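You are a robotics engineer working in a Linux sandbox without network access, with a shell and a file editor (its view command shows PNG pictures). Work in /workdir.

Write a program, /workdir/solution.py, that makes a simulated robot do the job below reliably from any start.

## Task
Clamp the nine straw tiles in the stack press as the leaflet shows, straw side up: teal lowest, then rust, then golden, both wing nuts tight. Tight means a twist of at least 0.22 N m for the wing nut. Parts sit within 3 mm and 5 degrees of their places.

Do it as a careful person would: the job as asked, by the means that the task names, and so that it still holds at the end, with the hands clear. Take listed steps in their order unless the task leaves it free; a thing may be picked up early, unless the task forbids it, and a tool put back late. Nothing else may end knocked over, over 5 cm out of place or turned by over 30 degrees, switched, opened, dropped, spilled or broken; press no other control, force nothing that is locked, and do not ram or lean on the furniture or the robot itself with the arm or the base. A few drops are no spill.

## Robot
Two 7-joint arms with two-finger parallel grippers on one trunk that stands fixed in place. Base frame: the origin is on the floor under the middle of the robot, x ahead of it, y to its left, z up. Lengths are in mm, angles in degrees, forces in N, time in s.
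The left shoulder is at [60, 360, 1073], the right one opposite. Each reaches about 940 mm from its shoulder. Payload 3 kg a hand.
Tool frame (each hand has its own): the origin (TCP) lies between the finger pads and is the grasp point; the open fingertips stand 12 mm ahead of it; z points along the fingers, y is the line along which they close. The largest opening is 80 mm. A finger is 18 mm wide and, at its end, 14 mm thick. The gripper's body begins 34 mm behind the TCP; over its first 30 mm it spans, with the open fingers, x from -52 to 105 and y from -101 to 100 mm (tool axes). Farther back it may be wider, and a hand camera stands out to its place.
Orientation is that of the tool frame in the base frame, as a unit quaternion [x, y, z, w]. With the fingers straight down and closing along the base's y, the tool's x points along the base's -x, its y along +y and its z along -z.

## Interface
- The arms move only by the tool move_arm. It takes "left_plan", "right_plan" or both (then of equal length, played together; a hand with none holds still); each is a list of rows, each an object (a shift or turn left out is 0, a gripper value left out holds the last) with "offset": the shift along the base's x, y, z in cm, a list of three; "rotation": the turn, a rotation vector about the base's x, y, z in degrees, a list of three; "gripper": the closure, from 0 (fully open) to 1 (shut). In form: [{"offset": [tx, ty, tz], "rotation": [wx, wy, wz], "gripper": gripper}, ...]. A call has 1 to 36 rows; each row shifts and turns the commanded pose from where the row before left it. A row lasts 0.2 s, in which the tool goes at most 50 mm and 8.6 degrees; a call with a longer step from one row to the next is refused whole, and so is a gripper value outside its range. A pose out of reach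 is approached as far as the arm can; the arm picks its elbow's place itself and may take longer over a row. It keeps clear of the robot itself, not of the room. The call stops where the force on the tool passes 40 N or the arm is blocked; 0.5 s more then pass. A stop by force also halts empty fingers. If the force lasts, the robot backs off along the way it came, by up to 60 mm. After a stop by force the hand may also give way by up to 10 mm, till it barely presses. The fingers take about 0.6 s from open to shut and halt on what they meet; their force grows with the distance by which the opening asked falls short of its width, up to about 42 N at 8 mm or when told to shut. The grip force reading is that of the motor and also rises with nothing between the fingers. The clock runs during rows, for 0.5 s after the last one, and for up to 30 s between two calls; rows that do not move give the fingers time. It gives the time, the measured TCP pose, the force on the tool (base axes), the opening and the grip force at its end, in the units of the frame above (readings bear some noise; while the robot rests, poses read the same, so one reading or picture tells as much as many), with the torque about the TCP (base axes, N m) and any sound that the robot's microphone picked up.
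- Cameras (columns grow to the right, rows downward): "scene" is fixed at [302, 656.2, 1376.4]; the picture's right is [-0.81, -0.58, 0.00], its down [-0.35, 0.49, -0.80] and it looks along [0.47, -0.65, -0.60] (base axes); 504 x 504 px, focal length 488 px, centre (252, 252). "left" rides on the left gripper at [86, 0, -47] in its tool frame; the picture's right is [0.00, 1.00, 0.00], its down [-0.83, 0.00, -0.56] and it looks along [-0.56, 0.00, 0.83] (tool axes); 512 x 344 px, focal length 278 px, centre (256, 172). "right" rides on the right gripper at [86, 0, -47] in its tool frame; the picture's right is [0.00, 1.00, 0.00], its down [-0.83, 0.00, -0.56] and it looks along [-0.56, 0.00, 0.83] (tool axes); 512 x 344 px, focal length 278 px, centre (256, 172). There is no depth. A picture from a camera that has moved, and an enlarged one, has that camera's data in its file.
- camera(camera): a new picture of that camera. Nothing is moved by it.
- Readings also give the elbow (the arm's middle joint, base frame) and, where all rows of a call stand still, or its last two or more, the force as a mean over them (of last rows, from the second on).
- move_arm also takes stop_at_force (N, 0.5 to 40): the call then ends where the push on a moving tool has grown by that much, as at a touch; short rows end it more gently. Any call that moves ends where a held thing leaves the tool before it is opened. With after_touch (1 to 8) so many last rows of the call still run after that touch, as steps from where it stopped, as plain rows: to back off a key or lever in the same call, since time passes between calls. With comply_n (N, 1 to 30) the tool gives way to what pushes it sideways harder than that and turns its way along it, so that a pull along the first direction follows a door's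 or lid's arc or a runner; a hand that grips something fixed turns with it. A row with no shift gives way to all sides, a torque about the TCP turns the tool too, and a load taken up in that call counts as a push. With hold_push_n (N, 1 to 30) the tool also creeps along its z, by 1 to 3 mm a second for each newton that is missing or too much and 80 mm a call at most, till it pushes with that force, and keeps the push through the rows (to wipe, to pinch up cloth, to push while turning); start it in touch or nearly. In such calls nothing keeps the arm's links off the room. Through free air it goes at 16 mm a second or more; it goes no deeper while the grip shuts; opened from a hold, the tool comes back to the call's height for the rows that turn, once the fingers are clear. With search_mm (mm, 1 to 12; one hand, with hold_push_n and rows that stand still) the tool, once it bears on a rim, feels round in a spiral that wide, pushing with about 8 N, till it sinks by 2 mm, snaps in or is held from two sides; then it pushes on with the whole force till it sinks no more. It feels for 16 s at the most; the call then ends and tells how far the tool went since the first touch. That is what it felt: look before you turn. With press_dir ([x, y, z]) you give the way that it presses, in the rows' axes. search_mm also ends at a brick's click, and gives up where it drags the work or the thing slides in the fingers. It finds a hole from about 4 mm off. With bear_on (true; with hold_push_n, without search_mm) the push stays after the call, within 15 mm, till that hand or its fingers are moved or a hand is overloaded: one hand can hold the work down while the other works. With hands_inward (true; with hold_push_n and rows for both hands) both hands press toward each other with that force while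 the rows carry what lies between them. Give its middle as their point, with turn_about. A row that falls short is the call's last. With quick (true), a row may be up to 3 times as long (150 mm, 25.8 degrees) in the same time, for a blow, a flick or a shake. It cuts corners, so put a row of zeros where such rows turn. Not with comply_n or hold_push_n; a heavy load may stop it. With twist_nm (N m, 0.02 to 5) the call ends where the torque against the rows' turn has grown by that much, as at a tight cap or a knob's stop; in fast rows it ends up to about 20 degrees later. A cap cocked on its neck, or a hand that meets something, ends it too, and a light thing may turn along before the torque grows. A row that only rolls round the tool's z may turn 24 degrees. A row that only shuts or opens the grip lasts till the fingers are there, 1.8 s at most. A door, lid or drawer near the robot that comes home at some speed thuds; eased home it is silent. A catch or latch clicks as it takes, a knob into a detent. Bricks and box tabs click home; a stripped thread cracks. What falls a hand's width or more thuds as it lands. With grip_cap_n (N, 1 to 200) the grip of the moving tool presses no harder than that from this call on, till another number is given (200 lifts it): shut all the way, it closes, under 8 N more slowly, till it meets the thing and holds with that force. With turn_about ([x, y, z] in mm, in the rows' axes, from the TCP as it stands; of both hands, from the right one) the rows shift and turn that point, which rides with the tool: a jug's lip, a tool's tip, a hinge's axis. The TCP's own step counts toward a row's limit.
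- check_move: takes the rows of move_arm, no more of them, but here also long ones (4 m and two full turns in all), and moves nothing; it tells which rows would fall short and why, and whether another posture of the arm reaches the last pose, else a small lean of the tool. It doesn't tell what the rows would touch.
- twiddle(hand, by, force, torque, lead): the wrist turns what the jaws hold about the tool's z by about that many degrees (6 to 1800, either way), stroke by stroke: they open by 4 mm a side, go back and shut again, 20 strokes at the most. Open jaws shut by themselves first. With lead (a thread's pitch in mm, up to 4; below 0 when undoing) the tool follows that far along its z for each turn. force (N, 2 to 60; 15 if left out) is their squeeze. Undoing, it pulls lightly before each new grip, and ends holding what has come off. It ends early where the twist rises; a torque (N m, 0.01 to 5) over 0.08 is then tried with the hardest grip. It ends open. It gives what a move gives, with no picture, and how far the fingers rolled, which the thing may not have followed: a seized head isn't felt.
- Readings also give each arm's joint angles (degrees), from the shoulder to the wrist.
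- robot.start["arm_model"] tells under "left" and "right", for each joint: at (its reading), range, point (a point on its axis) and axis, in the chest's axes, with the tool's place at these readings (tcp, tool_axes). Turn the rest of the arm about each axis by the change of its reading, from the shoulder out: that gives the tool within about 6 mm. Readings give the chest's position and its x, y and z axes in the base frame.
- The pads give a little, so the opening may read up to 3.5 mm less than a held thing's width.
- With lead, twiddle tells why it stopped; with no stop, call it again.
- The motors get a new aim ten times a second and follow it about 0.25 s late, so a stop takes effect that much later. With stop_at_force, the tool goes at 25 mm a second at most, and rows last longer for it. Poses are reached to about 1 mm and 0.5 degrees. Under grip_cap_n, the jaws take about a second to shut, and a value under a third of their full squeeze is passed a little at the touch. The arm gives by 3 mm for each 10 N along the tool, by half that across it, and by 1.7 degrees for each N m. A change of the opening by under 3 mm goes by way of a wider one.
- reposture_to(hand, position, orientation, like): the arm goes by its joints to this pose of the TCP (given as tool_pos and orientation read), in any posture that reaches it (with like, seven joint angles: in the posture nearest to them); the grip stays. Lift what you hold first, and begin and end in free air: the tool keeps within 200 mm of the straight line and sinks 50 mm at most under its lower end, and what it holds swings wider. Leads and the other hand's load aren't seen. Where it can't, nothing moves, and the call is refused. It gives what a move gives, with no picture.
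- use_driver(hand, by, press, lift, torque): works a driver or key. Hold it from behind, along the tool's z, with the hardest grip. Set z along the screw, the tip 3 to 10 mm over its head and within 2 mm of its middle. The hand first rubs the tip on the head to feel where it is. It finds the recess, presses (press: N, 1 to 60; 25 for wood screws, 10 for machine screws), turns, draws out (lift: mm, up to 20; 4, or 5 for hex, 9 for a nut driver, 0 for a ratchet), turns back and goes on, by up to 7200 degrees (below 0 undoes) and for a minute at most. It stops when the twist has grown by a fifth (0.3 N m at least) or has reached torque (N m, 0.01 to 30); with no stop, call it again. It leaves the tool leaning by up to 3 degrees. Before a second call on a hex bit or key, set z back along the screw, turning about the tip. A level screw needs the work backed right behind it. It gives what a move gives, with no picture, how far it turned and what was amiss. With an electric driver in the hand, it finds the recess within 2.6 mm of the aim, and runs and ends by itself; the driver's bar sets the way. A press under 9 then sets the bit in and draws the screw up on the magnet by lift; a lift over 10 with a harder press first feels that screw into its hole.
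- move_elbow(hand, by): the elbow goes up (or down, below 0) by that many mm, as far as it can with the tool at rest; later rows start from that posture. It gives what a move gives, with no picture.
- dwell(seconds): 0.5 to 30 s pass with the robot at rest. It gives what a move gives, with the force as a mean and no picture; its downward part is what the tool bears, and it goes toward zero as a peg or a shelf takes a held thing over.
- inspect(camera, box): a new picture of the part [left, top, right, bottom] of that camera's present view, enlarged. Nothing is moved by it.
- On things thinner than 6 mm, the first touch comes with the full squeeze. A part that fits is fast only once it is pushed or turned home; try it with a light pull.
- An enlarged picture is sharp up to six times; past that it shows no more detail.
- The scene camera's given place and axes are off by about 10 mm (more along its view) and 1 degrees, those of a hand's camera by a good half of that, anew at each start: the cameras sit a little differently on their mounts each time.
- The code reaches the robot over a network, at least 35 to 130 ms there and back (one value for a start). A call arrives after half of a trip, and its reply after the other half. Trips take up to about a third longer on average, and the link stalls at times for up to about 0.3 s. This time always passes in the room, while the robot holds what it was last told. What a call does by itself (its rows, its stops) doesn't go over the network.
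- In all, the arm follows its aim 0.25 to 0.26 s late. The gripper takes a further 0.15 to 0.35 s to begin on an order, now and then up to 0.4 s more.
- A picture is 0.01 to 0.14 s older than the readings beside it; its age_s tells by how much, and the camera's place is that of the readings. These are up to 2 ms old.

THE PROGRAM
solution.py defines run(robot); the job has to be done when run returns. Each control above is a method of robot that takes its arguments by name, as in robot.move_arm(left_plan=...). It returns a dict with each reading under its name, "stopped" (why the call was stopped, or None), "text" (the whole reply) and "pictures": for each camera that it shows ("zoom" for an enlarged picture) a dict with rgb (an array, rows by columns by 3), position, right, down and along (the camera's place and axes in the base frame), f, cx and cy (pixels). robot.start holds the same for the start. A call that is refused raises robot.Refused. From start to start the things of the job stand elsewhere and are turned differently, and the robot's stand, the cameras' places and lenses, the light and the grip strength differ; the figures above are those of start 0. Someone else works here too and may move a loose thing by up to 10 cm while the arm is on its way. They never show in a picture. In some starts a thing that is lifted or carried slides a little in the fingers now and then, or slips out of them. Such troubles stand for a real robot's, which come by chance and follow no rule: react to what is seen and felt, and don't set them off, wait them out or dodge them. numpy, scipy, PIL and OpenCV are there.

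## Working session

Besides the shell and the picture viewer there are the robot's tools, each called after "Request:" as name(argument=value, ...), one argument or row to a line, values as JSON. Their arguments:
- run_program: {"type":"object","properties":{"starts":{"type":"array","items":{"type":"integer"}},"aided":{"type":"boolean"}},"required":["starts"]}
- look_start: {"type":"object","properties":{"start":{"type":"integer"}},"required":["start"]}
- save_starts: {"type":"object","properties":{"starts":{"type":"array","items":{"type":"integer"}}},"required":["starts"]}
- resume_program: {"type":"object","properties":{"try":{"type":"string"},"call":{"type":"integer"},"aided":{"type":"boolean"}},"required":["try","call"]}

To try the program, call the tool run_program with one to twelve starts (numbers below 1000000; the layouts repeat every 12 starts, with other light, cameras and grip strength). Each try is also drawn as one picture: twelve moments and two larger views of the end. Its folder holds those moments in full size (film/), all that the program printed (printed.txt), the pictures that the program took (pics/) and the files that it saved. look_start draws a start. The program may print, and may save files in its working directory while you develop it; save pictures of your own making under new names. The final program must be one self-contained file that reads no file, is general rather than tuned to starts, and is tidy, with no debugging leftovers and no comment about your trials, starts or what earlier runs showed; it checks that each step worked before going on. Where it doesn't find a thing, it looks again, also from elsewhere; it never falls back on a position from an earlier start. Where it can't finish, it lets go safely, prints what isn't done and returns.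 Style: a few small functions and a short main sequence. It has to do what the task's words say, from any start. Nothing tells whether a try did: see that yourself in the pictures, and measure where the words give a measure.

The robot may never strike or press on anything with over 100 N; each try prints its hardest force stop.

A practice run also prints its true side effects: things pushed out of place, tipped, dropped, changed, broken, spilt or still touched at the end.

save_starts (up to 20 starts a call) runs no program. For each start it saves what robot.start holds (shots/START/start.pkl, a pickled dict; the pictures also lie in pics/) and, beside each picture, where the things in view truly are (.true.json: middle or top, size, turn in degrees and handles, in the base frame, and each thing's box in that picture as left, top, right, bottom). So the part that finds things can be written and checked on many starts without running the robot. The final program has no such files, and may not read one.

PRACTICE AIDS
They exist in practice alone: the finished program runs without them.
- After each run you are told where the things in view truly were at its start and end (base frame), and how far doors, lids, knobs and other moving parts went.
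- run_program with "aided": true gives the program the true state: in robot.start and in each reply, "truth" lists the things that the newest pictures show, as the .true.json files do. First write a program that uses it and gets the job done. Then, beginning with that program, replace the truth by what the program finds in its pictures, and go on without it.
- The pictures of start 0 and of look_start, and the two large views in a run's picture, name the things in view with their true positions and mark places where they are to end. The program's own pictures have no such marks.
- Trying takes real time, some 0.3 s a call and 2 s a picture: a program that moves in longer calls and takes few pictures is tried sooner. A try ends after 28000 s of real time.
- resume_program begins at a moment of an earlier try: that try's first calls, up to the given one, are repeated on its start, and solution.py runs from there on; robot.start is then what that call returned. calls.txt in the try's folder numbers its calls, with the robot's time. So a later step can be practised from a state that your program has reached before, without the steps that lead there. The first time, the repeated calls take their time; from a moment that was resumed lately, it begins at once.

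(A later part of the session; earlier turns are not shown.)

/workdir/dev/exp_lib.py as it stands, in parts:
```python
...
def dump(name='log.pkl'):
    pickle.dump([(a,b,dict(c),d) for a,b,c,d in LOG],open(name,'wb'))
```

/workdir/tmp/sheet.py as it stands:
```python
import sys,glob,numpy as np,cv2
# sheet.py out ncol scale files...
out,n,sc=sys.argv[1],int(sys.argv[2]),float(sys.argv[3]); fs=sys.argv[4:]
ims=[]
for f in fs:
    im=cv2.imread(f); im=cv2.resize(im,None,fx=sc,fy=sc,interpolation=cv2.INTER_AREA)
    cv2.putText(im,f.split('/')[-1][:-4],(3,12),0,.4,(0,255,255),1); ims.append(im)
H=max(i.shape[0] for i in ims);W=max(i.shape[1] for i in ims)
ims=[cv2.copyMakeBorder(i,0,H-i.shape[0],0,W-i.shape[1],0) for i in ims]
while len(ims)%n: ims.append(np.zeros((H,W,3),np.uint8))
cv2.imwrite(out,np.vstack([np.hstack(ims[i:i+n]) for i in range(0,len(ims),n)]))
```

Request:
run_program(
  starts=[0,1,2,3,4,5,6,7,8,9,10,11],
  aided=true,
)

```text
start 0: the program ran to its end; ended at 45 s after 30 calls; force stops 0; side effects: none; picture: runs/006_start0/film.png
truly, at the start (base frame, mm): iron press base middle [776.0, -7.0, 795.0], turned -92.0 degrees; teal straw tile middle [756.0, -310.0, 745.0], turned -94.0 degrees; teal straw tile middle [618.0, -102.0, 745.0], turned -59.0 degrees; teal straw tile middle [880.0, -401.0, 745.0], turned -113.0 degrees; beaded caul middle [589.0, 235.0, 747.0], turned -92.0 degrees; rust straw tile middle [663.0, -387.0, 745.0], turned -67.0 degrees; rust straw tile middle [662.0, -229.0, 745.0], turned -114.0 degrees; rust straw tile middle [875.0, -321.0, 745.0], turned -51.0 degrees; beaded caul middle [731.0, 317.0, 747.0], turned -97.0 degrees; golden straw tile middle [846.0, -239.0, 745.0], turned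 -94.0 degrees; golden straw tile middle [748.0, -222.0, 745.0], turned -117.0 degrees; golden straw tile middle [749.0, -404.0, 745.0], turned -103.0 degrees; dark pressure bar middle [833.0, 302.0, 749.0], turned -91.0 degrees; thick washer middle [609.0, 70.0, 744.0], turned -81.0 degrees; thick washer middle [655.0, 54.0, 744.0], turned -91.0 degrees; wing nut middle [627.0, 3.0, 751.0], turned -104.0 degrees
truly, at the end (base frame, mm): iron press base middle [776.0, -7.0, 795.0], turned -92.0 degrees; teal straw tile middle [756.0, -310.0, 745.0], turned -94.0 degrees; teal straw tile middle [618.0, -102.0, 745.0], turned -59.0 degrees; teal straw tile middle [880.0, -401.0, 745.0], turned -113.0 degrees; beaded caul middle [589.0, 235.0, 747.0], turned -92.0 degrees; rust straw tile middle [663.0, -387.0, 745.0], turned -67.0 degrees; rust straw tile middle [662.0, -229.0, 745.0], turned -114.0 degrees; rust straw tile middle [875.0, -321.0, 745.0], turned -51.0 degrees; beaded caul middle [731.0, 317.0, 747.0], turned -97.0 degrees; golden straw tile middle [846.0, -239.0, 745.0], turned -94.0 degrees; golden straw tile middle [748.0, -222.0, 745.0], turned -117.0 degrees; golden straw tile middle [749.0, -404.0, 745.0], turned -103.0 degrees; dark pressure bar middle [833.0, 302.0, 749.0], turned -91.0 degrees; thick washer middle [609.0, 70.0, 744.0], turned -81.0 degrees; thick washer middle [655.0, 54.0, 744.0], turned -91.0 degrees; wing nut middle [627.0, 3.0, 751.0], turned -104.0 degrees

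start 1: the program ran to its end; ended at 45 s after 30 calls; force stops 0; side effects: none; picture: runs/006_start1/film.png
truly, at the start (base frame, mm): iron press base middle [773.0, -3.0, 795.0], turned -83.0 degrees; teal straw tile middle [761.0, -302.0, 745.0], turned -77.0 degrees; teal straw tile middle [618.0, -214.0, 745.0], turned -95.0 degrees; teal straw tile middle [900.0, -414.0, 745.0], turned -87.0 degrees; beaded caul middle [651.0, 263.0, 747.0], turned -86.0 degrees; rust straw tile middle [654.0, -428.0, 745.0], turned -87.0 degrees; rust straw tile middle [712.0, -196.0, 745.0], turned -94.0 degrees; rust straw tile middle [835.0, -324.0, 745.0], turned -87.0 degrees; beaded caul middle [747.0, 291.0, 747.0], turned -83.0 degrees; golden straw tile middle [791.0, -204.0, 745.0], turned -78.0 degrees; golden straw tile middle [634.0, -317.0, 745.0], turned -112.0 degrees; golden straw tile middle [755.0, -401.0, 745.0], turned -93.0 degrees; dark pressure bar middle [895.0, 284.0, 749.0], turned -76.0 degrees; thick washer middle [593.0, 58.0, 744.0], turned -97.0 degrees; thick washer middle [676.0, -45.0, 744.0], turned -84.0 degrees; wing nut middle [629.0, -16.0, 751.0], turned -79.0 degrees
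truly, at the end (base frame, mm): iron press base middle [773.0, -3.0, 795.0], turned -83.0 degrees; teal straw tile middle [761.0, -302.0, 745.0], turned -77.0 degrees; teal straw tile middle [618.0, -214.0, 745.0], turned -95.0 degrees; teal straw tile middle [900.0, -414.0, 745.0], turned -87.0 degrees; beaded caul middle [651.0, 263.0, 747.0], turned -86.0 degrees; rust straw tile middle [654.0, -428.0, 745.0], turned -87.0 degrees; rust straw tile middle [712.0, -196.0, 745.0], turned -94.0 degrees; rust straw tile middle [835.0, -324.0, 745.0], turned -87.0 degrees; beaded caul middle [747.0, 291.0, 747.0], turned -83.0 degrees; golden straw tile middle [791.0, -204.0, 745.0], turned -78.0 degrees; golden straw tile middle [634.0, -317.0, 745.0], turned -112.0 degrees; golden straw tile middle [755.0, -401.0, 745.0], turned -93.0 degrees; dark pressure bar middle [895.0, 284.0, 749.0], turned -76.0 degrees; thick washer middle [593.0, 58.0, 744.0], turned -97.0 degrees; thick washer middle [676.0, -45.0, 744.0], turned -84.0 degrees; wing nut middle [629.0, -16.0, 751.0], turned -79.0 degrees
left 1 [4.2 0.2]

start 2: the program ran to its end; ended at 44 s after 30 calls; force stops 0; side effects: none; picture: runs/006_start2/film.png
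truly, at the start (base frame, mm): iron press base middle [770.0, -12.0, 795.0], turned -98.0 degrees; teal straw tile middle [747.0, -290.0, 745.0], turned -95.0 degrees; teal straw tile middle [649.0, -173.0, 745.0], turned -117.0 degrees; teal straw tile middle [929.0, -351.0, 745.0], turned -104.0 degrees; beaded caul middle [619.0, 319.0, 747.0], turned -92.0 degrees; rust straw tile middle [594.0, -359.0, 745.0], turned -104.0 degrees; rust straw tile middle [741.0, -203.0, 745.0], turned -85.0 degrees; rust straw tile middle [823.0, -316.0, 745.0], turned -121.0 degrees; beaded caul middle [727.0, 310.0, 747.0], turned -100.0 degrees; golden straw tile middle [856.0, -211.0, 745.0], turned -98.0 degrees; golden straw tile middle [608.0, -267.0, 745.0], turned -125.0 degrees; golden straw tile middle [859.0, -424.0, 745.0], turned -96.0 degrees; dark pressure bar middle [837.0, 332.0, 749.0], turned -96.0 degrees; thick washer middle [642.0, 142.0, 744.0], turned -123.0 degrees; thick washer middle [677.0, 83.0, 744.0], turned -100.0 degrees; wing nut middle [631.0, -11.0, 751.0], turned -108.0 degrees
truly, at the end (base frame, mm): iron press base middle [770.0, -12.0, 795.0], turned -98.0 degrees; teal straw tile middle [747.0, -290.0, 745.0], turned -95.0 degrees; teal straw tile middle [649.0, -173.0, 745.0], turned -117.0 degrees; teal straw tile middle [929.0, -351.0, 745.0], turned -104.0 degrees; beaded caul middle [619.0, 319.0, 747.0], turned -92.0 degrees; rust straw tile middle [594.0, -359.0, 745.0], turned -104.0 degrees; rust straw tile middle [741.0, -203.0, 745.0], turned -85.0 degrees; rust straw tile middle [823.0, -316.0, 745.0], turned -121.0 degrees; beaded caul middle [727.0, 310.0, 747.0], turned -100.0 degrees; golden straw tile middle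 [856.0, -211.0, 745.0], turned -98.0 degrees; golden straw tile middle [608.0, -267.0, 745.0], turned -125.0 degrees; golden straw tile middle [859.0, -424.0, 745.0], turned -96.0 degrees; dark pressure bar middle [837.0, 332.0, 749.0], turned -96.0 degrees; thick washer middle [642.0, 142.0, 744.0], turned -123.0 degrees; thick washer middle [677.0, 83.0, 744.0], turned -100.0 degrees; wing nut middle [631.0, -11.0, 751.0], turned -108.0 degrees

start 3: the program ran to its end; ended at 44 s after 30 calls; force stops 0; side effects: none; picture: runs/006_start3/film.png
truly, at the start (base frame, mm): iron press base middle [778.0, -40.0, 795.0], turned -100.0 degrees; teal straw tile middle [735.0, -310.0, 745.0], turned -87.0 degrees; teal straw tile middle [624.0, -233.0, 745.0], turned -78.0 degrees; teal straw tile middle [884.0, -395.0, 745.0], turned -102.0 degrees; beaded caul middle [625.0, 301.0, 747.0], turned -74.0 degrees; rust straw tile middle [593.0, -389.0, 745.0], turned -74.0 degrees; rust straw tile middle [737.0, -231.0, 745.0], turned -115.0 degrees; rust straw tile middle [883.0, -299.0, 745.0], turned -64.0 degrees; beaded caul middle [736.0, 273.0, 747.0], turned -92.0 degrees; golden straw tile middle [834.0, -225.0, 745.0], turned -96.0 degrees; golden straw tile middle [663.0, -315.0, 745.0], turned -88.0 degrees; golden straw tile middle [741.0, -434.0, 745.0], turned -70.0 degrees; dark pressure bar middle [866.0, 321.0, 749.0], turned -96.0 degrees; thick washer middle [615.0, 115.0, 744.0], turned -91.0 degrees; thick washer middle [629.0, 67.0, 744.0], turned -89.0 degrees; wing nut middle [665.0, -23.0, 751.0], turned -75.0 degrees
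truly, at the end (base frame, mm): iron press base middle [778.0, -40.0, 795.0], turned -100.0 degrees; teal straw tile middle [735.0, -310.0, 745.0], turned -87.0 degrees; teal straw tile middle [624.0, -233.0, 745.0], turned -78.0 degrees; teal straw tile middle [884.0, -395.0, 745.0], turned -102.0 degrees; beaded caul middle [625.0, 301.0, 747.0], turned -74.0 degrees; rust straw tile middle [593.0, -389.0, 745.0], turned -74.0 degrees; rust straw tile middle [737.0, -231.0, 745.0], turned -115.0 degrees; rust straw tile middle [883.0, -299.0, 745.0], turned -64.0 degrees; beaded caul middle [736.0, 273.0, 747.0], turned -92.0 degrees; golden straw tile middle [834.0, -225.0, 745.0], turned -96.0 degrees; golden straw tile middle [663.0, -315.0, 745.0], turned -88.0 degrees; golden straw tile middle [741.0, -434.0, 745.0], turned -70.0 degrees; dark pressure bar middle [866.0, 321.0, 749.0], turned -96.0 degrees; thick washer middle [615.0, 115.0, 744.0], turned -91.0 degrees; thick washer middle [629.0, 67.0, 744.0], turned -89.0 degrees; wing nut middle [665.0, -23.0, 751.0], turned -75.0 degrees

start 4: the program ran to its end; ended at 44 s after 30 calls; force stops 0; side effects: none; picture: runs/006_start4/film.png
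truly, at the start (base frame, mm): iron press base middle [794.0, -28.0, 795.0], turned -73.0 degrees; teal straw tile middle [738.0, -324.0, 745.0], turned -86.0 degrees; teal straw tile middle [614.0, -174.0, 745.0], turned -111.0 degrees; teal straw tile middle [832.0, -387.0, 745.0], turned -99.0 degrees; beaded caul middle [639.0, 323.0, 747.0], turned -83.0 degrees; rust straw tile middle [589.0, -288.0, 745.0], turned -83.0 degrees; rust straw tile middle [757.0, -224.0, 745.0], turned -75.0 degrees; rust straw tile middle [817.0, -314.0, 745.0], turned -67.0 degrees; beaded caul middle [783.0, 298.0, 747.0], turned -116.0 degrees; golden straw tile middle [869.0, -217.0, 745.0], turned -107.0 degrees; golden straw tile middle [681.0, -256.0, 745.0], turned -98.0 degrees; golden straw tile middle [762.0, -413.0, 745.0], turned -92.0 degrees; dark pressure bar middle [939.0, 297.0, 749.0], turned -76.0 degrees; thick washer middle [659.0, 89.0, 744.0], turned -80.0 degrees; thick washer middle [619.0, 0.0, 744.0], turned -124.0 degrees; wing nut middle [679.0, -40.0, 751.0], turned -81.0 degrees
truly, at the end (base frame, mm): iron press base middle [794.0, -28.0, 795.0], turned -73.0 degrees; teal straw tile middle [738.0, -324.0, 745.0], turned -86.0 degrees; teal straw tile middle [614.0, -174.0, 745.0], turned -111.0 degrees; teal straw tile middle [832.0, -387.0, 745.0], turned -99.0 degrees; beaded caul middle [639.0, 323.0, 747.0], turned -83.0 degrees; rust straw tile middle [589.0, -288.0, 745.0], turned -83.0 degrees; rust straw tile middle [757.0, -224.0, 745.0], turned -75.0 degrees; rust straw tile middle [817.0, -314.0, 745.0], turned -67.0 degrees; beaded caul middle [783.0, 298.0, 747.0], turned -116.0 degrees; golden straw tile middle [869.0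, -217.0, 745.0], turned -107.0 degrees; golden straw tile middle [681.0, -256.0, 745.0], turned -98.0 degrees; golden straw tile middle [762.0, -413.0, 745.0], turned -92.0 degrees; dark pressure bar middle [939.0, 297.0, 749.0], turned -76.0 degrees; thick washer middle [659.0, 89.0, 744.0], turned -80.0 degrees; thick washer middle [619.0, 0.0, 744.0], turned -124.0 degrees; wing nut middle [679.0, -40.0, 751.0], turned -81.0 degrees

start 5: the program ran to its end; ended at 46 s after 30 calls; force stops 0; side effects: none; picture: runs/006_start5/film.png
truly, at the start (base frame, mm): iron press base middle [781.0, -14.0, 795.0], turned -98.0 degrees; teal straw tile middle [767.0, -322.0, 745.0], turned -85.0 degrees; teal straw tile middle [597.0, -134.0, 745.0], turned -89.0 degrees; teal straw tile middle [941.0, -378.0, 745.0], turned -100.0 degrees; beaded caul middle [658.0, 316.0, 747.0], turned -82.0 degrees; rust straw tile middle [679.0, -401.0, 745.0], turned -66.0 degrees; rust straw tile middle [734.0, -214.0, 745.0], turned -92.0 degrees; rust straw tile middle [841.0, -352.0, 745.0], turned -98.0 degrees; beaded caul middle [755.0, 270.0, 747.0], turned -93.0 degrees; golden straw tile middle [809.0, -202.0, 745.0], turned -100.0 degrees; golden straw tile middle [646.0, -310.0, 745.0], turned -107.0 degrees; golden straw tile middle [759.0, -437.0, 745.0], turned -86.0 degrees; dark pressure bar middle [839.0, 290.0, 749.0], turned -91.0 degrees; thick washer middle [643.0, 126.0, 744.0], turned -57.0 degrees; thick washer middle [627.0, 68.0, 744.0], turned -118.0 degrees; wing nut middle [676.0, -14.0, 751.0], turned -97.0 degrees
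truly, at the end (base frame, mm): iron press base middle [781.0, -14.0, 795.0], turned -98.0 degrees; teal straw tile middle [767.0, -322.0, 745.0], turned -85.0 degrees; teal straw tile middle [597.0, -134.0, 745.0], turned -89.0 degrees; teal straw tile middle [941.0, -378.0, 745.0], turned -100.0 degrees; beaded caul middle [658.0, 316.0, 747.0], turned -82.0 degrees; rust straw tile middle [679.0, -401.0, 745.0], turned -66.0 degrees; rust straw tile middle [734.0, -214.0, 745.0], turned -92.0 degrees; rust straw tile middle [841.0, -352.0, 745.0], turned -98.0 degrees; beaded caul middle [755.0, 270.0, 747.0], turned -93.0 degrees; golden straw tile middle [809.0, -202.0, 745.0], turned -100.0 degrees; golden straw tile middle [646.0, -310.0, 745.0], turned -107.0 degrees; golden straw tile middle [759.0, -437.0, 745.0], turned -86.0 degrees; dark pressure bar middle [839.0, 290.0, 749.0], turned -91.0 degrees; thick washer middle [643.0, 126.0, 744.0], turned -57.0 degrees; thick washer middle [627.0, 68.0, 744.0], turned -118.0 degrees; wing nut middle [676.0, -14.0, 751.0], turned -97.0 degrees
left 0 [4.1 0. ]

start 6: the program ran to its end; ended at 44 s after 30 calls; force stops 0; side effects: none; picture: runs/006_start6/film.png
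truly, at the start (base frame, mm): iron press base middle [773.0, -26.0, 795.0], turned -78.0 degrees; teal straw tile middle [757.0, -309.0, 745.0], turned -105.0 degrees; teal straw tile middle [625.0, -189.0, 745.0], turned -109.0 degrees; teal straw tile middle [840.0, -424.0, 745.0], turned -99.0 degrees; beaded caul middle [652.0, 267.0, 747.0], turned -83.0 degrees; rust straw tile middle [654.0, -389.0, 745.0], turned -87.0 degrees; rust straw tile middle [743.0, -227.0, 745.0], turned -73.0 degrees; rust straw tile middle [870.0, -322.0, 745.0], turned -100.0 degrees; beaded caul middle [762.0, 279.0, 747.0], turned -85.0 degrees; golden straw tile middle [828.0, -227.0, 745.0], turned -74.0 degrees; golden straw tile middle [652.0, -303.0, 745.0], turned -105.0 degrees; golden straw tile middle [753.0, -431.0, 745.0], turned -57.0 degrees; dark pressure bar middle [879.0, 322.0, 749.0], turned -88.0 degrees; thick washer middle [668.0, 107.0, 744.0], turned -88.0 degrees; thick washer middle [670.0, 19.0, 744.0], turned -71.0 degrees; wing nut middle [622.0, -2.0, 751.0], turned -70.0 degrees
truly, at the end (base frame, mm): iron press base middle [773.0, -26.0, 795.0], turned -78.0 degrees; teal straw tile middle [757.0, -309.0, 745.0], turned -105.0 degrees; teal straw tile middle [625.0, -189.0, 745.0], turned -109.0 degrees; teal straw tile middle [840.0, -424.0, 745.0], turned -99.0 degrees; beaded caul middle [652.0, 267.0, 747.0], turned -83.0 degrees; rust straw tile middle [654.0, -389.0, 745.0], turned -87.0 degrees; rust straw tile middle [743.0, -227.0, 745.0], turned -73.0 degrees; rust straw tile middle [870.0, -322.0, 745.0], turned -100.0 degrees; beaded caul middle [762.0, 279.0, 747.0], turned -85.0 degrees; golden straw tile middle [828.0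, -227.0, 745.0], turned -74.0 degrees; golden straw tile middle [652.0, -303.0, 745.0], turned -105.0 degrees; golden straw tile middle [753.0, -431.0, 745.0], turned -57.0 degrees; dark pressure bar middle [879.0, 322.0, 749.0], turned -88.0 degrees; thick washer middle [668.0, 107.0, 744.0], turned -88.0 degrees; thick washer middle [670.0, 19.0, 744.0], turned -71.0 degrees; wing nut middle [622.0, -2.0, 751.0], turned -70.0 degrees

start 7: the program ran to its end; ended at 46 s after 30 calls; force stops 0; side effects: none; picture: runs/006_start7/film.png
truly, at the start (base frame, mm): iron press base middle [754.0, -15.0, 795.0], turned -95.0 degrees; teal straw tile middle [752.0, -296.0, 745.0], turned -98.0 degrees; teal straw tile middle [673.0, -217.0, 745.0], turned -82.0 degrees; teal straw tile middle [925.0, -363.0, 745.0], turned -113.0 degrees; beaded caul middle [651.0, 301.0, 747.0], turned -84.0 degrees; rust straw tile middle [666.0, -392.0, 745.0], turned -69.0 degrees; rust straw tile middle [746.0, -204.0, 745.0], turned -79.0 degrees; rust straw tile middle [829.0, -348.0, 745.0], turned -108.0 degrees; beaded caul middle [744.0, 343.0, 747.0], turned -92.0 degrees; golden straw tile middle [826.0, -251.0, 745.0], turned -87.0 degrees; golden straw tile middle [593.0, -218.0, 745.0], turned -94.0 degrees; golden straw tile middle [737.0, -390.0, 745.0], turned -89.0 degrees; dark pressure bar middle [909.0, 298.0, 749.0], turned -75.0 degrees; thick washer middle [604.0, 67.0, 744.0], turned -100.0 degrees; thick washer middle [652.0, 26.0, 744.0], turned -84.0 degrees; wing nut middle [638.0, -40.0, 751.0], turned -99.0 degrees
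truly, at the end (base frame, mm): iron press base middle [754.0, -15.0, 795.0], turned -95.0 degrees; teal straw tile middle [752.0, -296.0, 745.0], turned -98.0 degrees; teal straw tile middle [673.0, -217.0, 745.0], turned -82.0 degrees; teal straw tile middle [925.0, -363.0, 745.0], turned -113.0 degrees; beaded caul middle [651.0, 301.0, 747.0], turned -84.0 degrees; rust straw tile middle [666.0, -392.0, 745.0], turned -69.0 degrees; rust straw tile middle [746.0, -204.0, 745.0], turned -79.0 degrees; rust straw tile middle [829.0, -348.0, 745.0], turned -108.0 degrees; beaded caul middle [744.0, 343.0, 747.0], turned -92.0 degrees; golden straw tile middle [826.0, -251.0, 745.0], turned -87.0 degrees; golden straw tile middle [593.0, -218.0, 745.0], turned -94.0 degrees; golden straw tile middle [737.0, -390.0, 745.0], turned -89.0 degrees; dark pressure bar middle [909.0, 298.0, 749.0], turned -75.0 degrees; thick washer middle [604.0, 67.0, 744.0], turned -100.0 degrees; thick washer middle [652.0, 26.0, 744.0], turned -84.0 degrees; wing nut middle [638.0, -40.0, 751.0], turned -99.0 degrees

start 8: the program ran to its end; ended at 44 s after 30 calls; force stops 0; side effects: none; picture: runs/006_start8/film.png
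truly, at the start (base frame, mm): iron press base middle [776.0, -37.0, 795.0], turned -101.0 degrees; teal straw tile middle [738.0, -313.0, 745.0], turned -90.0 degrees; teal straw tile middle [610.0, -206.0, 745.0], turned -92.0 degrees; teal straw tile middle [927.0, -352.0, 745.0], turned -47.0 degrees; beaded caul middle [615.0, 319.0, 747.0], turned -82.0 degrees; rust straw tile middle [587.0, -401.0, 745.0], turned -93.0 degrees; rust straw tile middle [752.0, -220.0, 745.0], turned -93.0 degrees; rust straw tile middle [909.0, -232.0, 745.0], turned -68.0 degrees; beaded caul middle [722.0, 335.0, 747.0], turned -95.0 degrees; golden straw tile middle [831.0, -228.0, 745.0], turned -76.0 degrees; golden straw tile middle [621.0, -326.0, 745.0], turned -76.0 degrees; golden straw tile middle [795.0, -427.0, 745.0], turned -56.0 degrees; dark pressure bar middle [843.0, 263.0, 749.0], turned -90.0 degrees; thick washer middle [690.0, 144.0, 744.0], turned -64.0 degrees; thick washer middle [650.0, -63.0, 744.0], turned -106.0 degrees; wing nut middle [620.0, 24.0, 751.0], turned -106.0 degrees
truly, at the end (base frame, mm): iron press base middle [776.0, -37.0, 795.0], turned -101.0 degrees; teal straw tile middle [738.0, -313.0, 745.0], turned -90.0 degrees; teal straw tile middle [610.0, -206.0, 745.0], turned -92.0 degrees; teal straw tile middle [927.0, -352.0, 745.0], turned -47.0 degrees; beaded caul middle [615.0, 319.0, 747.0], turned -82.0 degrees; rust straw tile middle [587.0, -401.0, 745.0], turned -93.0 degrees; rust straw tile middle [752.0, -220.0, 745.0], turned -93.0 degrees; rust straw tile middle [909.0, -232.0, 745.0], turned -68.0 degrees; beaded caul middle [722.0, 335.0, 747.0], turned -95.0 degrees; golden straw tile middle [831.0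, -228.0, 745.0], turned -76.0 degrees; golden straw tile middle [621.0, -326.0, 745.0], turned -76.0 degrees; golden straw tile middle [795.0, -427.0, 745.0], turned -56.0 degrees; dark pressure bar middle [843.0, 263.0, 749.0], turned -90.0 degrees; thick washer middle [690.0, 144.0, 744.0], turned -64.0 degrees; thick washer middle [650.0, -63.0, 744.0], turned -106.0 degrees; wing nut middle [620.0, 24.0, 751.0], turned -106.0 degrees

start 9: the program ran to its end; ended at 45 s after 30 calls; force stops 0; side effects: none; picture: runs/006_start9/film.png
truly, at the start (base frame, mm): iron press base middle [776.0, -17.0, 795.0], turned -97.0 degrees; teal straw tile middle [762.0, -311.0, 745.0], turned -93.0 degrees; teal straw tile middle [611.0, -186.0, 745.0], turned -70.0 degrees; teal straw tile middle [909.0, -321.0, 745.0], turned -63.0 degrees; beaded caul middle [674.0, 269.0, 747.0], turned -91.0 degrees; rust straw tile middle [617.0, -406.0, 745.0], turned -125.0 degrees; rust straw tile middle [732.0, -215.0, 745.0], turned -115.0 degrees; rust straw tile middle [834.0, -321.0, 745.0], turned -90.0 degrees; beaded caul middle [752.0, 320.0, 747.0], turned -90.0 degrees; golden straw tile middle [890.0, -186.0, 745.0], turned -118.0 degrees; golden straw tile middle [677.0, -311.0, 745.0], turned -90.0 degrees; golden straw tile middle [798.0, -428.0, 745.0], turned -59.0 degrees; dark pressure bar middle [856.0, 325.0, 749.0], turned -102.0 degrees; thick washer middle [601.0, 42.0, 744.0], turned -58.0 degrees; thick washer middle [657.0, 81.0, 744.0], turned -116.0 degrees; wing nut middle [649.0, -28.0, 751.0], turned -110.0 degrees
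truly, at the end (base frame, mm): iron press base middle [776.0, -17.0, 795.0], turned -97.0 degrees; teal straw tile middle [762.0, -311.0, 745.0], turned -93.0 degrees; teal straw tile middle [611.0, -186.0, 745.0], turned -70.0 degrees; teal straw tile middle [909.0, -321.0, 745.0], turned -63.0 degrees; beaded caul middle [674.0, 269.0, 747.0], turned -91.0 degrees; rust straw tile middle [617.0, -406.0, 745.0], turned -125.0 degrees; rust straw tile middle [732.0, -215.0, 745.0], turned -115.0 degrees; rust straw tile middle [834.0, -321.0, 745.0], turned -90.0 degrees; beaded caul middle [752.0, 320.0, 747.0], turned -90.0 degrees; golden straw tile middle [890.0, -186.0, 745.0], turned -118.0 degrees; golden straw tile middle [677.0, -311.0, 745.0], turned -90.0 degrees; golden straw tile middle [798.0, -428.0, 745.0], turned -59.0 degrees; dark pressure bar middle [856.0, 325.0, 749.0], turned -102.0 degrees; thick washer middle [601.0, 42.0, 744.0], turned -58.0 degrees; thick washer middle [657.0, 81.0, 744.0], turned -116.0 degrees; wing nut middle [649.0, -28.0, 751.0], turned -110.0 degrees

start 10: the program ran to its end; ended at 46 s after 30 calls; force stops 0; side effects: none; picture: runs/006_start10/film.png
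truly, at the start (base frame, mm): iron press base middle [769.0, 15.0, 795.0], turned -87.0 degrees; teal straw tile middle [768.0, -310.0, 745.0], turned -92.0 degrees; teal straw tile middle [665.0, -165.0, 745.0], turned -93.0 degrees; teal straw tile middle [908.0, -370.0, 745.0], turned -122.0 degrees; beaded caul middle [601.0, 269.0, 747.0], turned -94.0 degrees; rust straw tile middle [633.0, -387.0, 745.0], turned -100.0 degrees; rust straw tile middle [737.0, -173.0, 745.0], turned -86.0 degrees; rust straw tile middle [833.0, -301.0, 745.0], turned -87.0 degrees; beaded caul middle [719.0, 312.0, 747.0], turned -98.0 degrees; golden straw tile middle [851.0, -196.0, 745.0], turned -91.0 degrees; golden straw tile middle [595.0, -223.0, 745.0], turned -97.0 degrees; golden straw tile middle [722.0, -384.0, 745.0], turned -64.0 degrees; dark pressure bar middle [835.0, 318.0, 749.0], turned -91.0 degrees; thick washer middle [662.0, 95.0, 744.0], turned -117.0 degrees; thick washer middle [632.0, 33.0, 744.0], turned -93.0 degrees; wing nut middle [654.0, -50.0, 751.0], turned -89.0 degrees
truly, at the end (base frame, mm): iron press base middle [769.0, 15.0, 795.0], turned -87.0 degrees; teal straw tile middle [768.0, -310.0, 745.0], turned -92.0 degrees; teal straw tile middle [665.0, -165.0, 745.0], turned -93.0 degrees; teal straw tile middle [908.0, -370.0, 745.0], turned -122.0 degrees; beaded caul middle [601.0, 269.0, 747.0], turned -94.0 degrees; rust straw tile middle [633.0, -387.0, 745.0], turned -100.0 degrees; rust straw tile middle [737.0, -173.0, 745.0], turned -86.0 degrees; rust straw tile middle [833.0, -301.0, 745.0], turned -87.0 degrees; beaded caul middle [719.0, 312.0, 747.0], turned -98.0 degrees; golden straw tile middle [851.0,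 -196.0, 745.0], turned -91.0 degrees; golden straw tile middle [595.0, -223.0, 745.0], turned -97.0 degrees; golden straw tile middle [722.0, -384.0, 745.0], turned -64.0 degrees; dark pressure bar middle [835.0, 318.0, 749.0], turned -91.0 degrees; thick washer middle [662.0, 95.0, 744.0], turned -117.0 degrees; thick washer middle [632.0, 33.0, 744.0], turned -93.0 degrees; wing nut middle [654.0, -50.0, 751.0], turned -89.0 degrees

start 11: the program ran to its end; ended at 44 s after 30 calls; force stops 0; side effects: none; picture: runs/006_start11/film.png
truly, at the start (base frame, mm): iron press base middle [769.0, 4.0, 795.0], turned -82.0 degrees; teal straw tile middle [761.0, -324.0, 745.0], turned -89.0 degrees; teal straw tile middle [665.0, -232.0, 745.0], turned -115.0 degrees; teal straw tile middle [910.0, -281.0, 745.0], turned -83.0 degrees; beaded caul middle [609.0, 313.0, 747.0], turned -88.0 degrees; rust straw tile middle [644.0, -420.0, 745.0], turned -76.0 degrees; rust straw tile middle [750.0, -239.0, 745.0], turned -63.0 degrees; rust straw tile middle [923.0, -199.0, 745.0], turned -54.0 degrees; beaded caul middle [740.0, 327.0, 747.0], turned -83.0 degrees; golden straw tile middle [834.0, -228.0, 745.0], turned -105.0 degrees; golden straw tile middle [624.0, -335.0, 745.0], turned -85.0 degrees; golden straw tile middle [838.0, -427.0, 745.0], turned -69.0 degrees; dark pressure bar middle [831.0, 345.0, 749.0], turned -88.0 degrees; thick washer middle [670.0, 122.0, 744.0], turned -71.0 degrees; thick washer middle [631.0, -52.0, 744.0], turned -98.0 degrees; wing nut middle [621.0, 2.0, 751.0], turned -91.0 degrees
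truly, at the end (base frame, mm): iron press base middle [769.0, 4.0, 795.0], turned -82.0 degrees; teal straw tile middle [761.0, -324.0, 745.0], turned -89.0 degrees; teal straw tile middle [665.0, -232.0, 745.0], turned -115.0 degrees; teal straw tile middle [910.0, -281.0, 745.0], turned -83.0 degrees; beaded caul middle [609.0, 313.0, 747.0], turned -88.0 degrees; rust straw tile middle [644.0, -420.0, 745.0], turned -76.0 degrees; rust straw tile middle [750.0, -239.0, 745.0], turned -63.0 degrees; rust straw tile middle [923.0, -199.0, 745.0], turned -54.0 degrees; beaded caul middle [740.0, 327.0, 747.0], turned -83.0 degrees; golden straw tile middle [834.0, -228.0, 745.0], turned -105.0 degrees; golden straw tile middle [624.0, -335.0, 745.0], turned -85.0 degrees; golden straw tile middle [838.0, -427.0, 745.0], turned -69.0 degrees; dark pressure bar middle [831.0, 345.0, 749.0], turned -88.0 degrees; thick washer middle [670.0, 122.0, 744.0], turned -71.0 degrees; thick washer middle [631.0, -52.0, 744.0], turned -98.0 degrees; wing nut middle [621.0, 2.0, 751.0], turned -91.0 degrees
```

```bash
cd /workdir
cat > tmp/t.py <<'E'
import pickle
for i in range(12):
    for t in pickle.load(open(f'runs/006_start{i}/truth.pkl','rb')):
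        if not any(k in t['name'] for k in ('tile','caul','washer','bar','iron')) and (i<2 or 'leaflet' in t['name'] or 'nut' in t['name']): print(i,t['name'],t['centre'],t['size'],t['yaw'],t['tilt'])
E
python3 tmp/t.py; python3 tmp/sheet.py tmp/s.png 4 0.7 $(ls runs/006_start4/pics/*.png | grep -v 000_)
```

```text
0 wing nut [627.0, 3.0, 751.0] [42.0, 18.0, 22.0] -104.0 0
0 wing nut [697.0, -54.0, 751.0] [42.0, 18.0, 22.0] -87.0 0
0 stack press leaflet [1061.0, 5.0, 873.0] [420.0, 193.0, 265.0] -73.0 0
1 wing nut [629.0, -16.0, 751.0] [42.0, 18.0, 22.0] -79.0 0
1 wing nut [654.0, -150.0, 751.0] [42.0, 18.0, 22.0] -70.0 0
2 wing nut [631.0, -11.0, 751.0] [42.0, 18.0, 22.0] -108.0 0
2 wing nut [606.0, -88.0, 751.0] [42.0, 18.0, 22.0] -104.0 0
2 stack press leaflet [1018.0, 11.0, 873.0] [420.0, 193.0, 265.0] -91.0 0
3 wing nut [665.0, -23.0, 751.0] [42.0, 18.0, 22.0] -75.0 0
3 wing nut [621.0, -46.0, 751.0] [42.0, 18.0, 22.0] -92.0 0
3 stack press leaflet [1069.0, 30.0, 873.0] [420.0, 193.0, 265.0] -76.0 0
4 wing nut [679.0, -40.0, 751.0] [42.0, 18.0, 22.0] -81.0 0
4 wing nut [624.0, -70.0, 751.0] [42.0, 18.0, 22.0] -54.0 0
4 stack press leaflet [1062.0, -122.0, 873.0] [420.0, 193.0, 265.0] -101.0 0
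5 wing nut [676.0, -14.0, 751.0] [42.0, 18.0, 22.0] -97.0 0
5 wing nut [618.0, -12.0, 751.0] [42.0, 18.0, 22.0] -122.0 0
6 wing nut [622.0, -2.0, 751.0] [42.0, 18.0, 22.0] -70.0 0
7 wing nut [638.0, -40.0, 751.0] [42.0, 18.0, 22.0] -99.0 0
8 wing nut [620.0, 24.0, 751.0] [42.0, 18.0, 22.0] -106.0 0
9 wing nut [649.0, -28.0, 751.0] [42.0, 18.0, 22.0] -110.0 0
10 wing nut [654.0, -50.0, 751.0] [42.0, 18.0, 22.0] -89.0 0
10 wing nut [607.0, -117.0, 751.0] [42.0, 18.0, 22.0] -61.0 0
11 wing nut [621.0, 2.0, 751.0] [42.0, 18.0, 22.0] -91.0 0
11 wing nut [593.0, -78.0, 751.0] [42.0, 18.0, 22.0] -90.0 0
```

View /workdir/tmp/s.png

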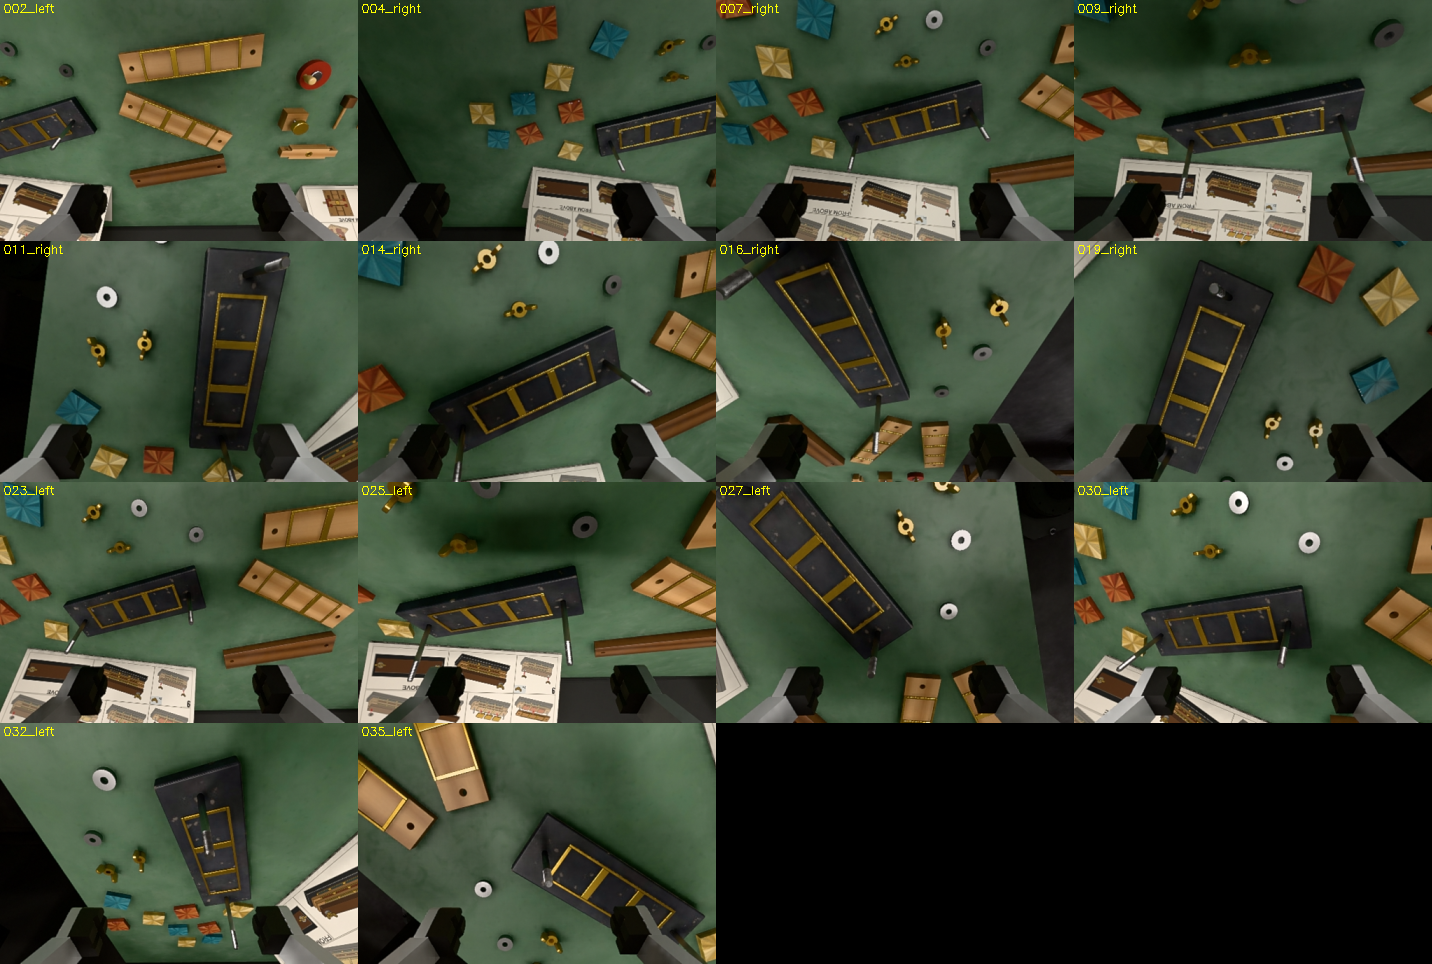

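```bash
cd /workdir; mkdir -p src; cat > src/10_geometry.py <<'E'
import cv2
import numpy as np
from scipy.ndimage import gaussian_filter1d, map_coordinates
from scipy.optimize import least_squares
from scipy.spatial.transform import Rotation


# ---------------------------------------------------------------- geometry

def pose(x=0.0, y=0.0, z=0.0, rx=0.0, ry=0.0, rz=0.0):
    """A 4 x 4 pose from a shift (mm) and a rotation vector (degrees)."""
    m = np.eye(4)
    m[:3, :3] = Rotation.from_rotvec([rx, ry, rz], degrees=True).as_matrix()
    m[:3, 3] = x, y, z
    return m


def apply(m, points):
    return np.asarray(points, float) @ m[:3, :3].T + m[:3, 3]


def turn_of(m):
    return Rotation.from_matrix(m[:3, :3]).as_rotvec(degrees=True)


def yaw_of(m):
    return np.degrees(np.arctan2(m[1, 0], m[0, 0]))


def tilt_of(m):
    return np.degrees(np.arccos(np.clip(m[2, 2], -1, 1)))


def gap(a, b):
    """Distance (mm) and angle (degrees) between two poses."""
    return norm(a[:3, 3] - b[:3, 3]), norm(turn_of(inv(a) @ b))


def hand_pose(x, y, z, yaw=0.0, lean=0.0, roll=0.0):
    """Fingers down; at yaw 0 the camera is on the robot's side, and lean tips the hand that way."""
    return pose(x, y, z, rz=yaw) @ pose(ry=180 - lean) @ pose(rx=roll)


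inv, norm = np.linalg.inv, np.linalg.norm
E
cat > src/20_view.py <<'E'


# ---------------------------------------------------------------- pictures

class View:
    """A hand camera's picture, with the camera's pose and the state of its hand."""

    def __init__(self, picture, tool, width, mount_error=np.eye(4)):
        self.rgb, self.f = picture["rgb"], picture["f"]
        self.centre = np.array([picture["cx"], picture["cy"]]) - 0.5
        self.stated = np.eye(4)
        axes = np.column_stack([picture["right"], picture["down"], picture["along"]])
        self.stated[:3, :3] = Rotation.from_matrix(axes).as_matrix()
        self.stated[:3, 3] = picture["position"]
        self.camera = self.stated @ mount_error
        self.tool, self.width = tool, width

    def project(self, points):
        q = apply(inv(self.camera), points)
        return q[..., :2] / np.maximum(q[..., 2:], 1.0) * self.f + self.centre

    def shows(self, points, margin=3):
        """Which points lie in the picture and are not behind a finger."""
        uv = self.project(points)
        seen = ((uv > margin) & (uv < np.array(self.rgb.shape[1::-1]) - 1 - margin)).all(-1)
        for side in (-1, 1):
            near, far = side * (self.width / 2 - 1), side * (self.width / 2 + 19)
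            finger = [(-12, min(near, far), -40), (12, max(near, far), 13.5)]
            seen &= ~hidden(self.camera[:3, 3], points, self.tool, finger)
        return seen

    def from_above(self, grid):
        """The picture's colours at a grid of places, and where these can be seen."""
        uv = self.project(grid).astype(np.float32)
        return cv2.remap(self.rgb, uv[..., 0], uv[..., 1], cv2.INTER_CUBIC), self.shows(grid)


def hidden(eye, points, frame, box):
    """Which points are hidden from the eye by a box (two corners, in the given frame)."""
    eye, points = apply(inv(frame), eye), apply(inv(frame), points)
    hits = (np.array(box)[:, None] - eye) / (points.reshape(-1, 3) - eye + 1e-9)
    enter, leave = hits.min(0).max(-1), hits.max(0).min(-1)
    return ((enter < leave) & (enter < 1) & (leave > 0)).reshape(points.shape[:-1])


def level_grid(x_range, y_range, z, step):
    x, y = np.meshgrid(np.arange(*x_range, step), np.arange(*y_range, step))
    return np.dstack([x, y, np.full(x.shape, z)]).astype(float)


def find_mount_error(views, table_z):
    """The camera's offset on its mount: the one with which rays to the same features meet."""
    step = 0.6
    grid = level_grid((560, 1000), (-300, 300), table_z + 15, step)
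    sift, found = cv2.SIFT_create(contrastThreshold=0.015), []
    for view in views:
        colours, seen = view.from_above(grid)
        seen = cv2.erode(seen.astype(np.uint8), np.ones((15, 15), np.uint8))
        keys, codes = sift.detectAndCompute(cv2.cvtColor(colours, cv2.COLOR_RGB2GRAY), seen)
        found.append((grid[0, 0] + [[(k.pt[0] - 0.25) * step, (k.pt[1] - 0.25) * step, 0] for k in keys], codes))
    pairs = []
    for i in range(len(views)):
        for j in range(i):
            for best, second in cv2.BFMatcher().knnMatch(found[i][1], found[j][1], k=2):
                a, b = found[i][0][best.queryIdx], found[j][0][best.trainIdx]
                if best.distance < 0.75 * second.distance and norm(a - b) < 40:
                    pairs.append([(i, *apply(inv(views[i].camera), a)), (j, *apply(inv(views[j].camera), b))])
    pairs = np.array(pairs)
    stated = np.array([view.stated for view in views])[pairs[..., 0].astype(int)]

    def misses(error):
        cameras = stated @ pose(*error)
        rays = np.einsum("nkij,nkj->nki", cameras[..., :3, :3], pairs[..., 1:])
        across = np.cross(rays[:, 0], rays[:, 1])
        return ((cameras[:, 0, :3, 3] - cameras[:, 1, :3, 3]) * across).sum(1) / norm(across, axis=1)

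    error = np.zeros(6)
    for scale in (2.0, 0.5, 0.2):
        error = least_squares(misses, error, loss="cauchy", f_scale=scale).x
    return pose(*error), int((abs(misses(error)) < 0.3).sum())
E
cat > tmp/common.py <<'E'
import glob,pickle,json,sys,time
for f in sorted(glob.glob('/workdir/src/[0-9]*.py')): exec(compile(open(f).read(),f,'exec'))
np.set_printoptions(precision=2,suppress=True,linewidth=170)
def toolof(r,h):
    m=np.eye(4);m[:3,:3]=Rotation.from_quat(r[h+'_orientation']).as_matrix();m[:3,3]=r[h+'_tool_pos'];return m
def load6(i,h,err=np.eye(4),pre='v'):
    return [View(p,toolof(r,h),r[h+'_width'],err) for t,hh,r,p in pickle.load(open(f'/workdir/runs/006_start{i}/log.pkl','rb')) if p is not None and hh==h and t.startswith(pre)]
def vec(m): return np.r_[m[:3,3],turn_of(m)]
def truth(i):
    T={}
    for c in ('scene','left','right'):
        for t in json.load(open(f'/workdir/shots/{i}/pics/000_{c}.true.json'))['things']: T[(t['name'],tuple(t['centre']))]=t
    for t in pickle.load(open(f'/workdir/runs/006_start{i}/truth.pkl','rb')): T[(t['name'],tuple(t['centre']))]=t
    return list(T.values())
E
cat > tmp/c1.py <<'E'
exec(open('/workdir/tmp/common.py').read())
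E={}
for i in range(12):
    for h in ('left','right'):
        V=load6(i,h);t=time.time()
        e,n=find_mount_error(V,740);E[i,h]=e
        print(i,h,vec(e),n,vec(inv(V[0].tool)@V[0].camera@e)[:3],round(time.time()-t,1))
pickle.dump(E,open('tmp/E.pkl','wb'))
E
python3 tmp/c1.py
```

```text
0 left [7.54 5.98 8.34 0.33 0.2  0.22] 306 [ 76.34   8.02 -42.86] 5.4
0 right [ 0.45 -1.49  4.13  0.86 -0.06 -0.08] 519 [ 84.81   0.37 -43.45] 6.8
1 left [  0.39  -5.23 -20.03  -0.02   0.55   0.87] 200 [ 98.3    0.8  -54.01] 6.2
1 right [ 2.94 -1.43 -1.75  0.61 -0.43 -0.07] 385 [ 88.27   3.16 -48.44] 5.9
2 left [-0.33  1.55  3.    0.51 -0.34  0.07] 429 [ 82.93  -1.24 -44.59] 7.3
2 right [-1.56 -4.52 -9.37  0.21  0.13  0.12] 435 [ 94.91  -1.96 -53.3 ] 6.6
3 left [ 7.43 -1.19 -6.16  0.19  0.39  0.26] 307 [ 90.74   8.06 -50.74] 5.2
3 right [-1.26 -1.22 -2.99 -0.44  0.05 -0.87] 368 [ 88.69  -0.83 -49.99] 5.4
4 left [-0.22 -2.06 -5.89 -0.49  0.16  0.38] 314 [ 90.5   -0.8  -49.93] 4.9
4 right [ 3.25  3.56  5.21 -0.2  -0.09  0.05] 391 [ 79.94   2.59 -45.58] 5.8
5 left [ 4.35  5.48 -0.84 -0.02 -0.76 -0.19] 223 [ 81.34   4.14 -49.88] 5.7
5 right [ -0.17  -2.57 -14.18   0.12  -0.28  -0.32] 407 [ 95.9   -0.68 -58.37] 4.6
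6 left [ 5.49 -2.45 -1.45 -0.2   0.62 -0.34] 496 [ 89.14   5.39 -46.53] 5.8
6 right [ 3.6  -6.51 -9.58 -0.45  0.16  0.17] 371 [ 96.96   3.72 -52.36] 4.7
7 left [-3.18 -2.76  4.13  0.77 -0.33 -0.04] 278 [ 86.46  -2.79 -41.44] 4.6
7 right [ 3.84 -1.3   5.19  0.26 -0.46  0.39] 511 [ 84.15   4.34 -43.17] 5.3
8 left [ 2.04  2.12 -7.21  0.26 -0.67 -0.21] 253 [ 87.4    2.15 -53.25] 5.3
8 right [-6.19  1.31  4.32 -0.31 -0.15 -0.17] 299 [ 81.68  -5.89 -45.27] 5.5
9 left [  1.98  -4.13 -13.     0.17   0.41  -0.89] 195 [ 95.72   1.98 -54.74] 5.3
9 right [-1.3   5.15  5.49  0.52  0.   -0.04] 633 [ 78.15  -1.56 -46.65] 6.4
10 left [ 2.5  -0.88  8.37 -0.1  -0.5  -0.05] 491 [ 81.01   2.3  -38.79] 5.0
10 right [ 0.53  3.14 -2.75 -0.6  -0.12 -0.11] 799 [ 84.95  -0.17 -52.24] 5.0
11 left [-2.9   5.26  0.42  0.19 -0.04  0.62] 478 [ 80.81  -2.39 -48.81] 5.1
11 right [ 0.35 -5.18 -8.26  0.19 -0.02 -0.47] 378 [ 94.43   0.54 -51.92] 4.7
```

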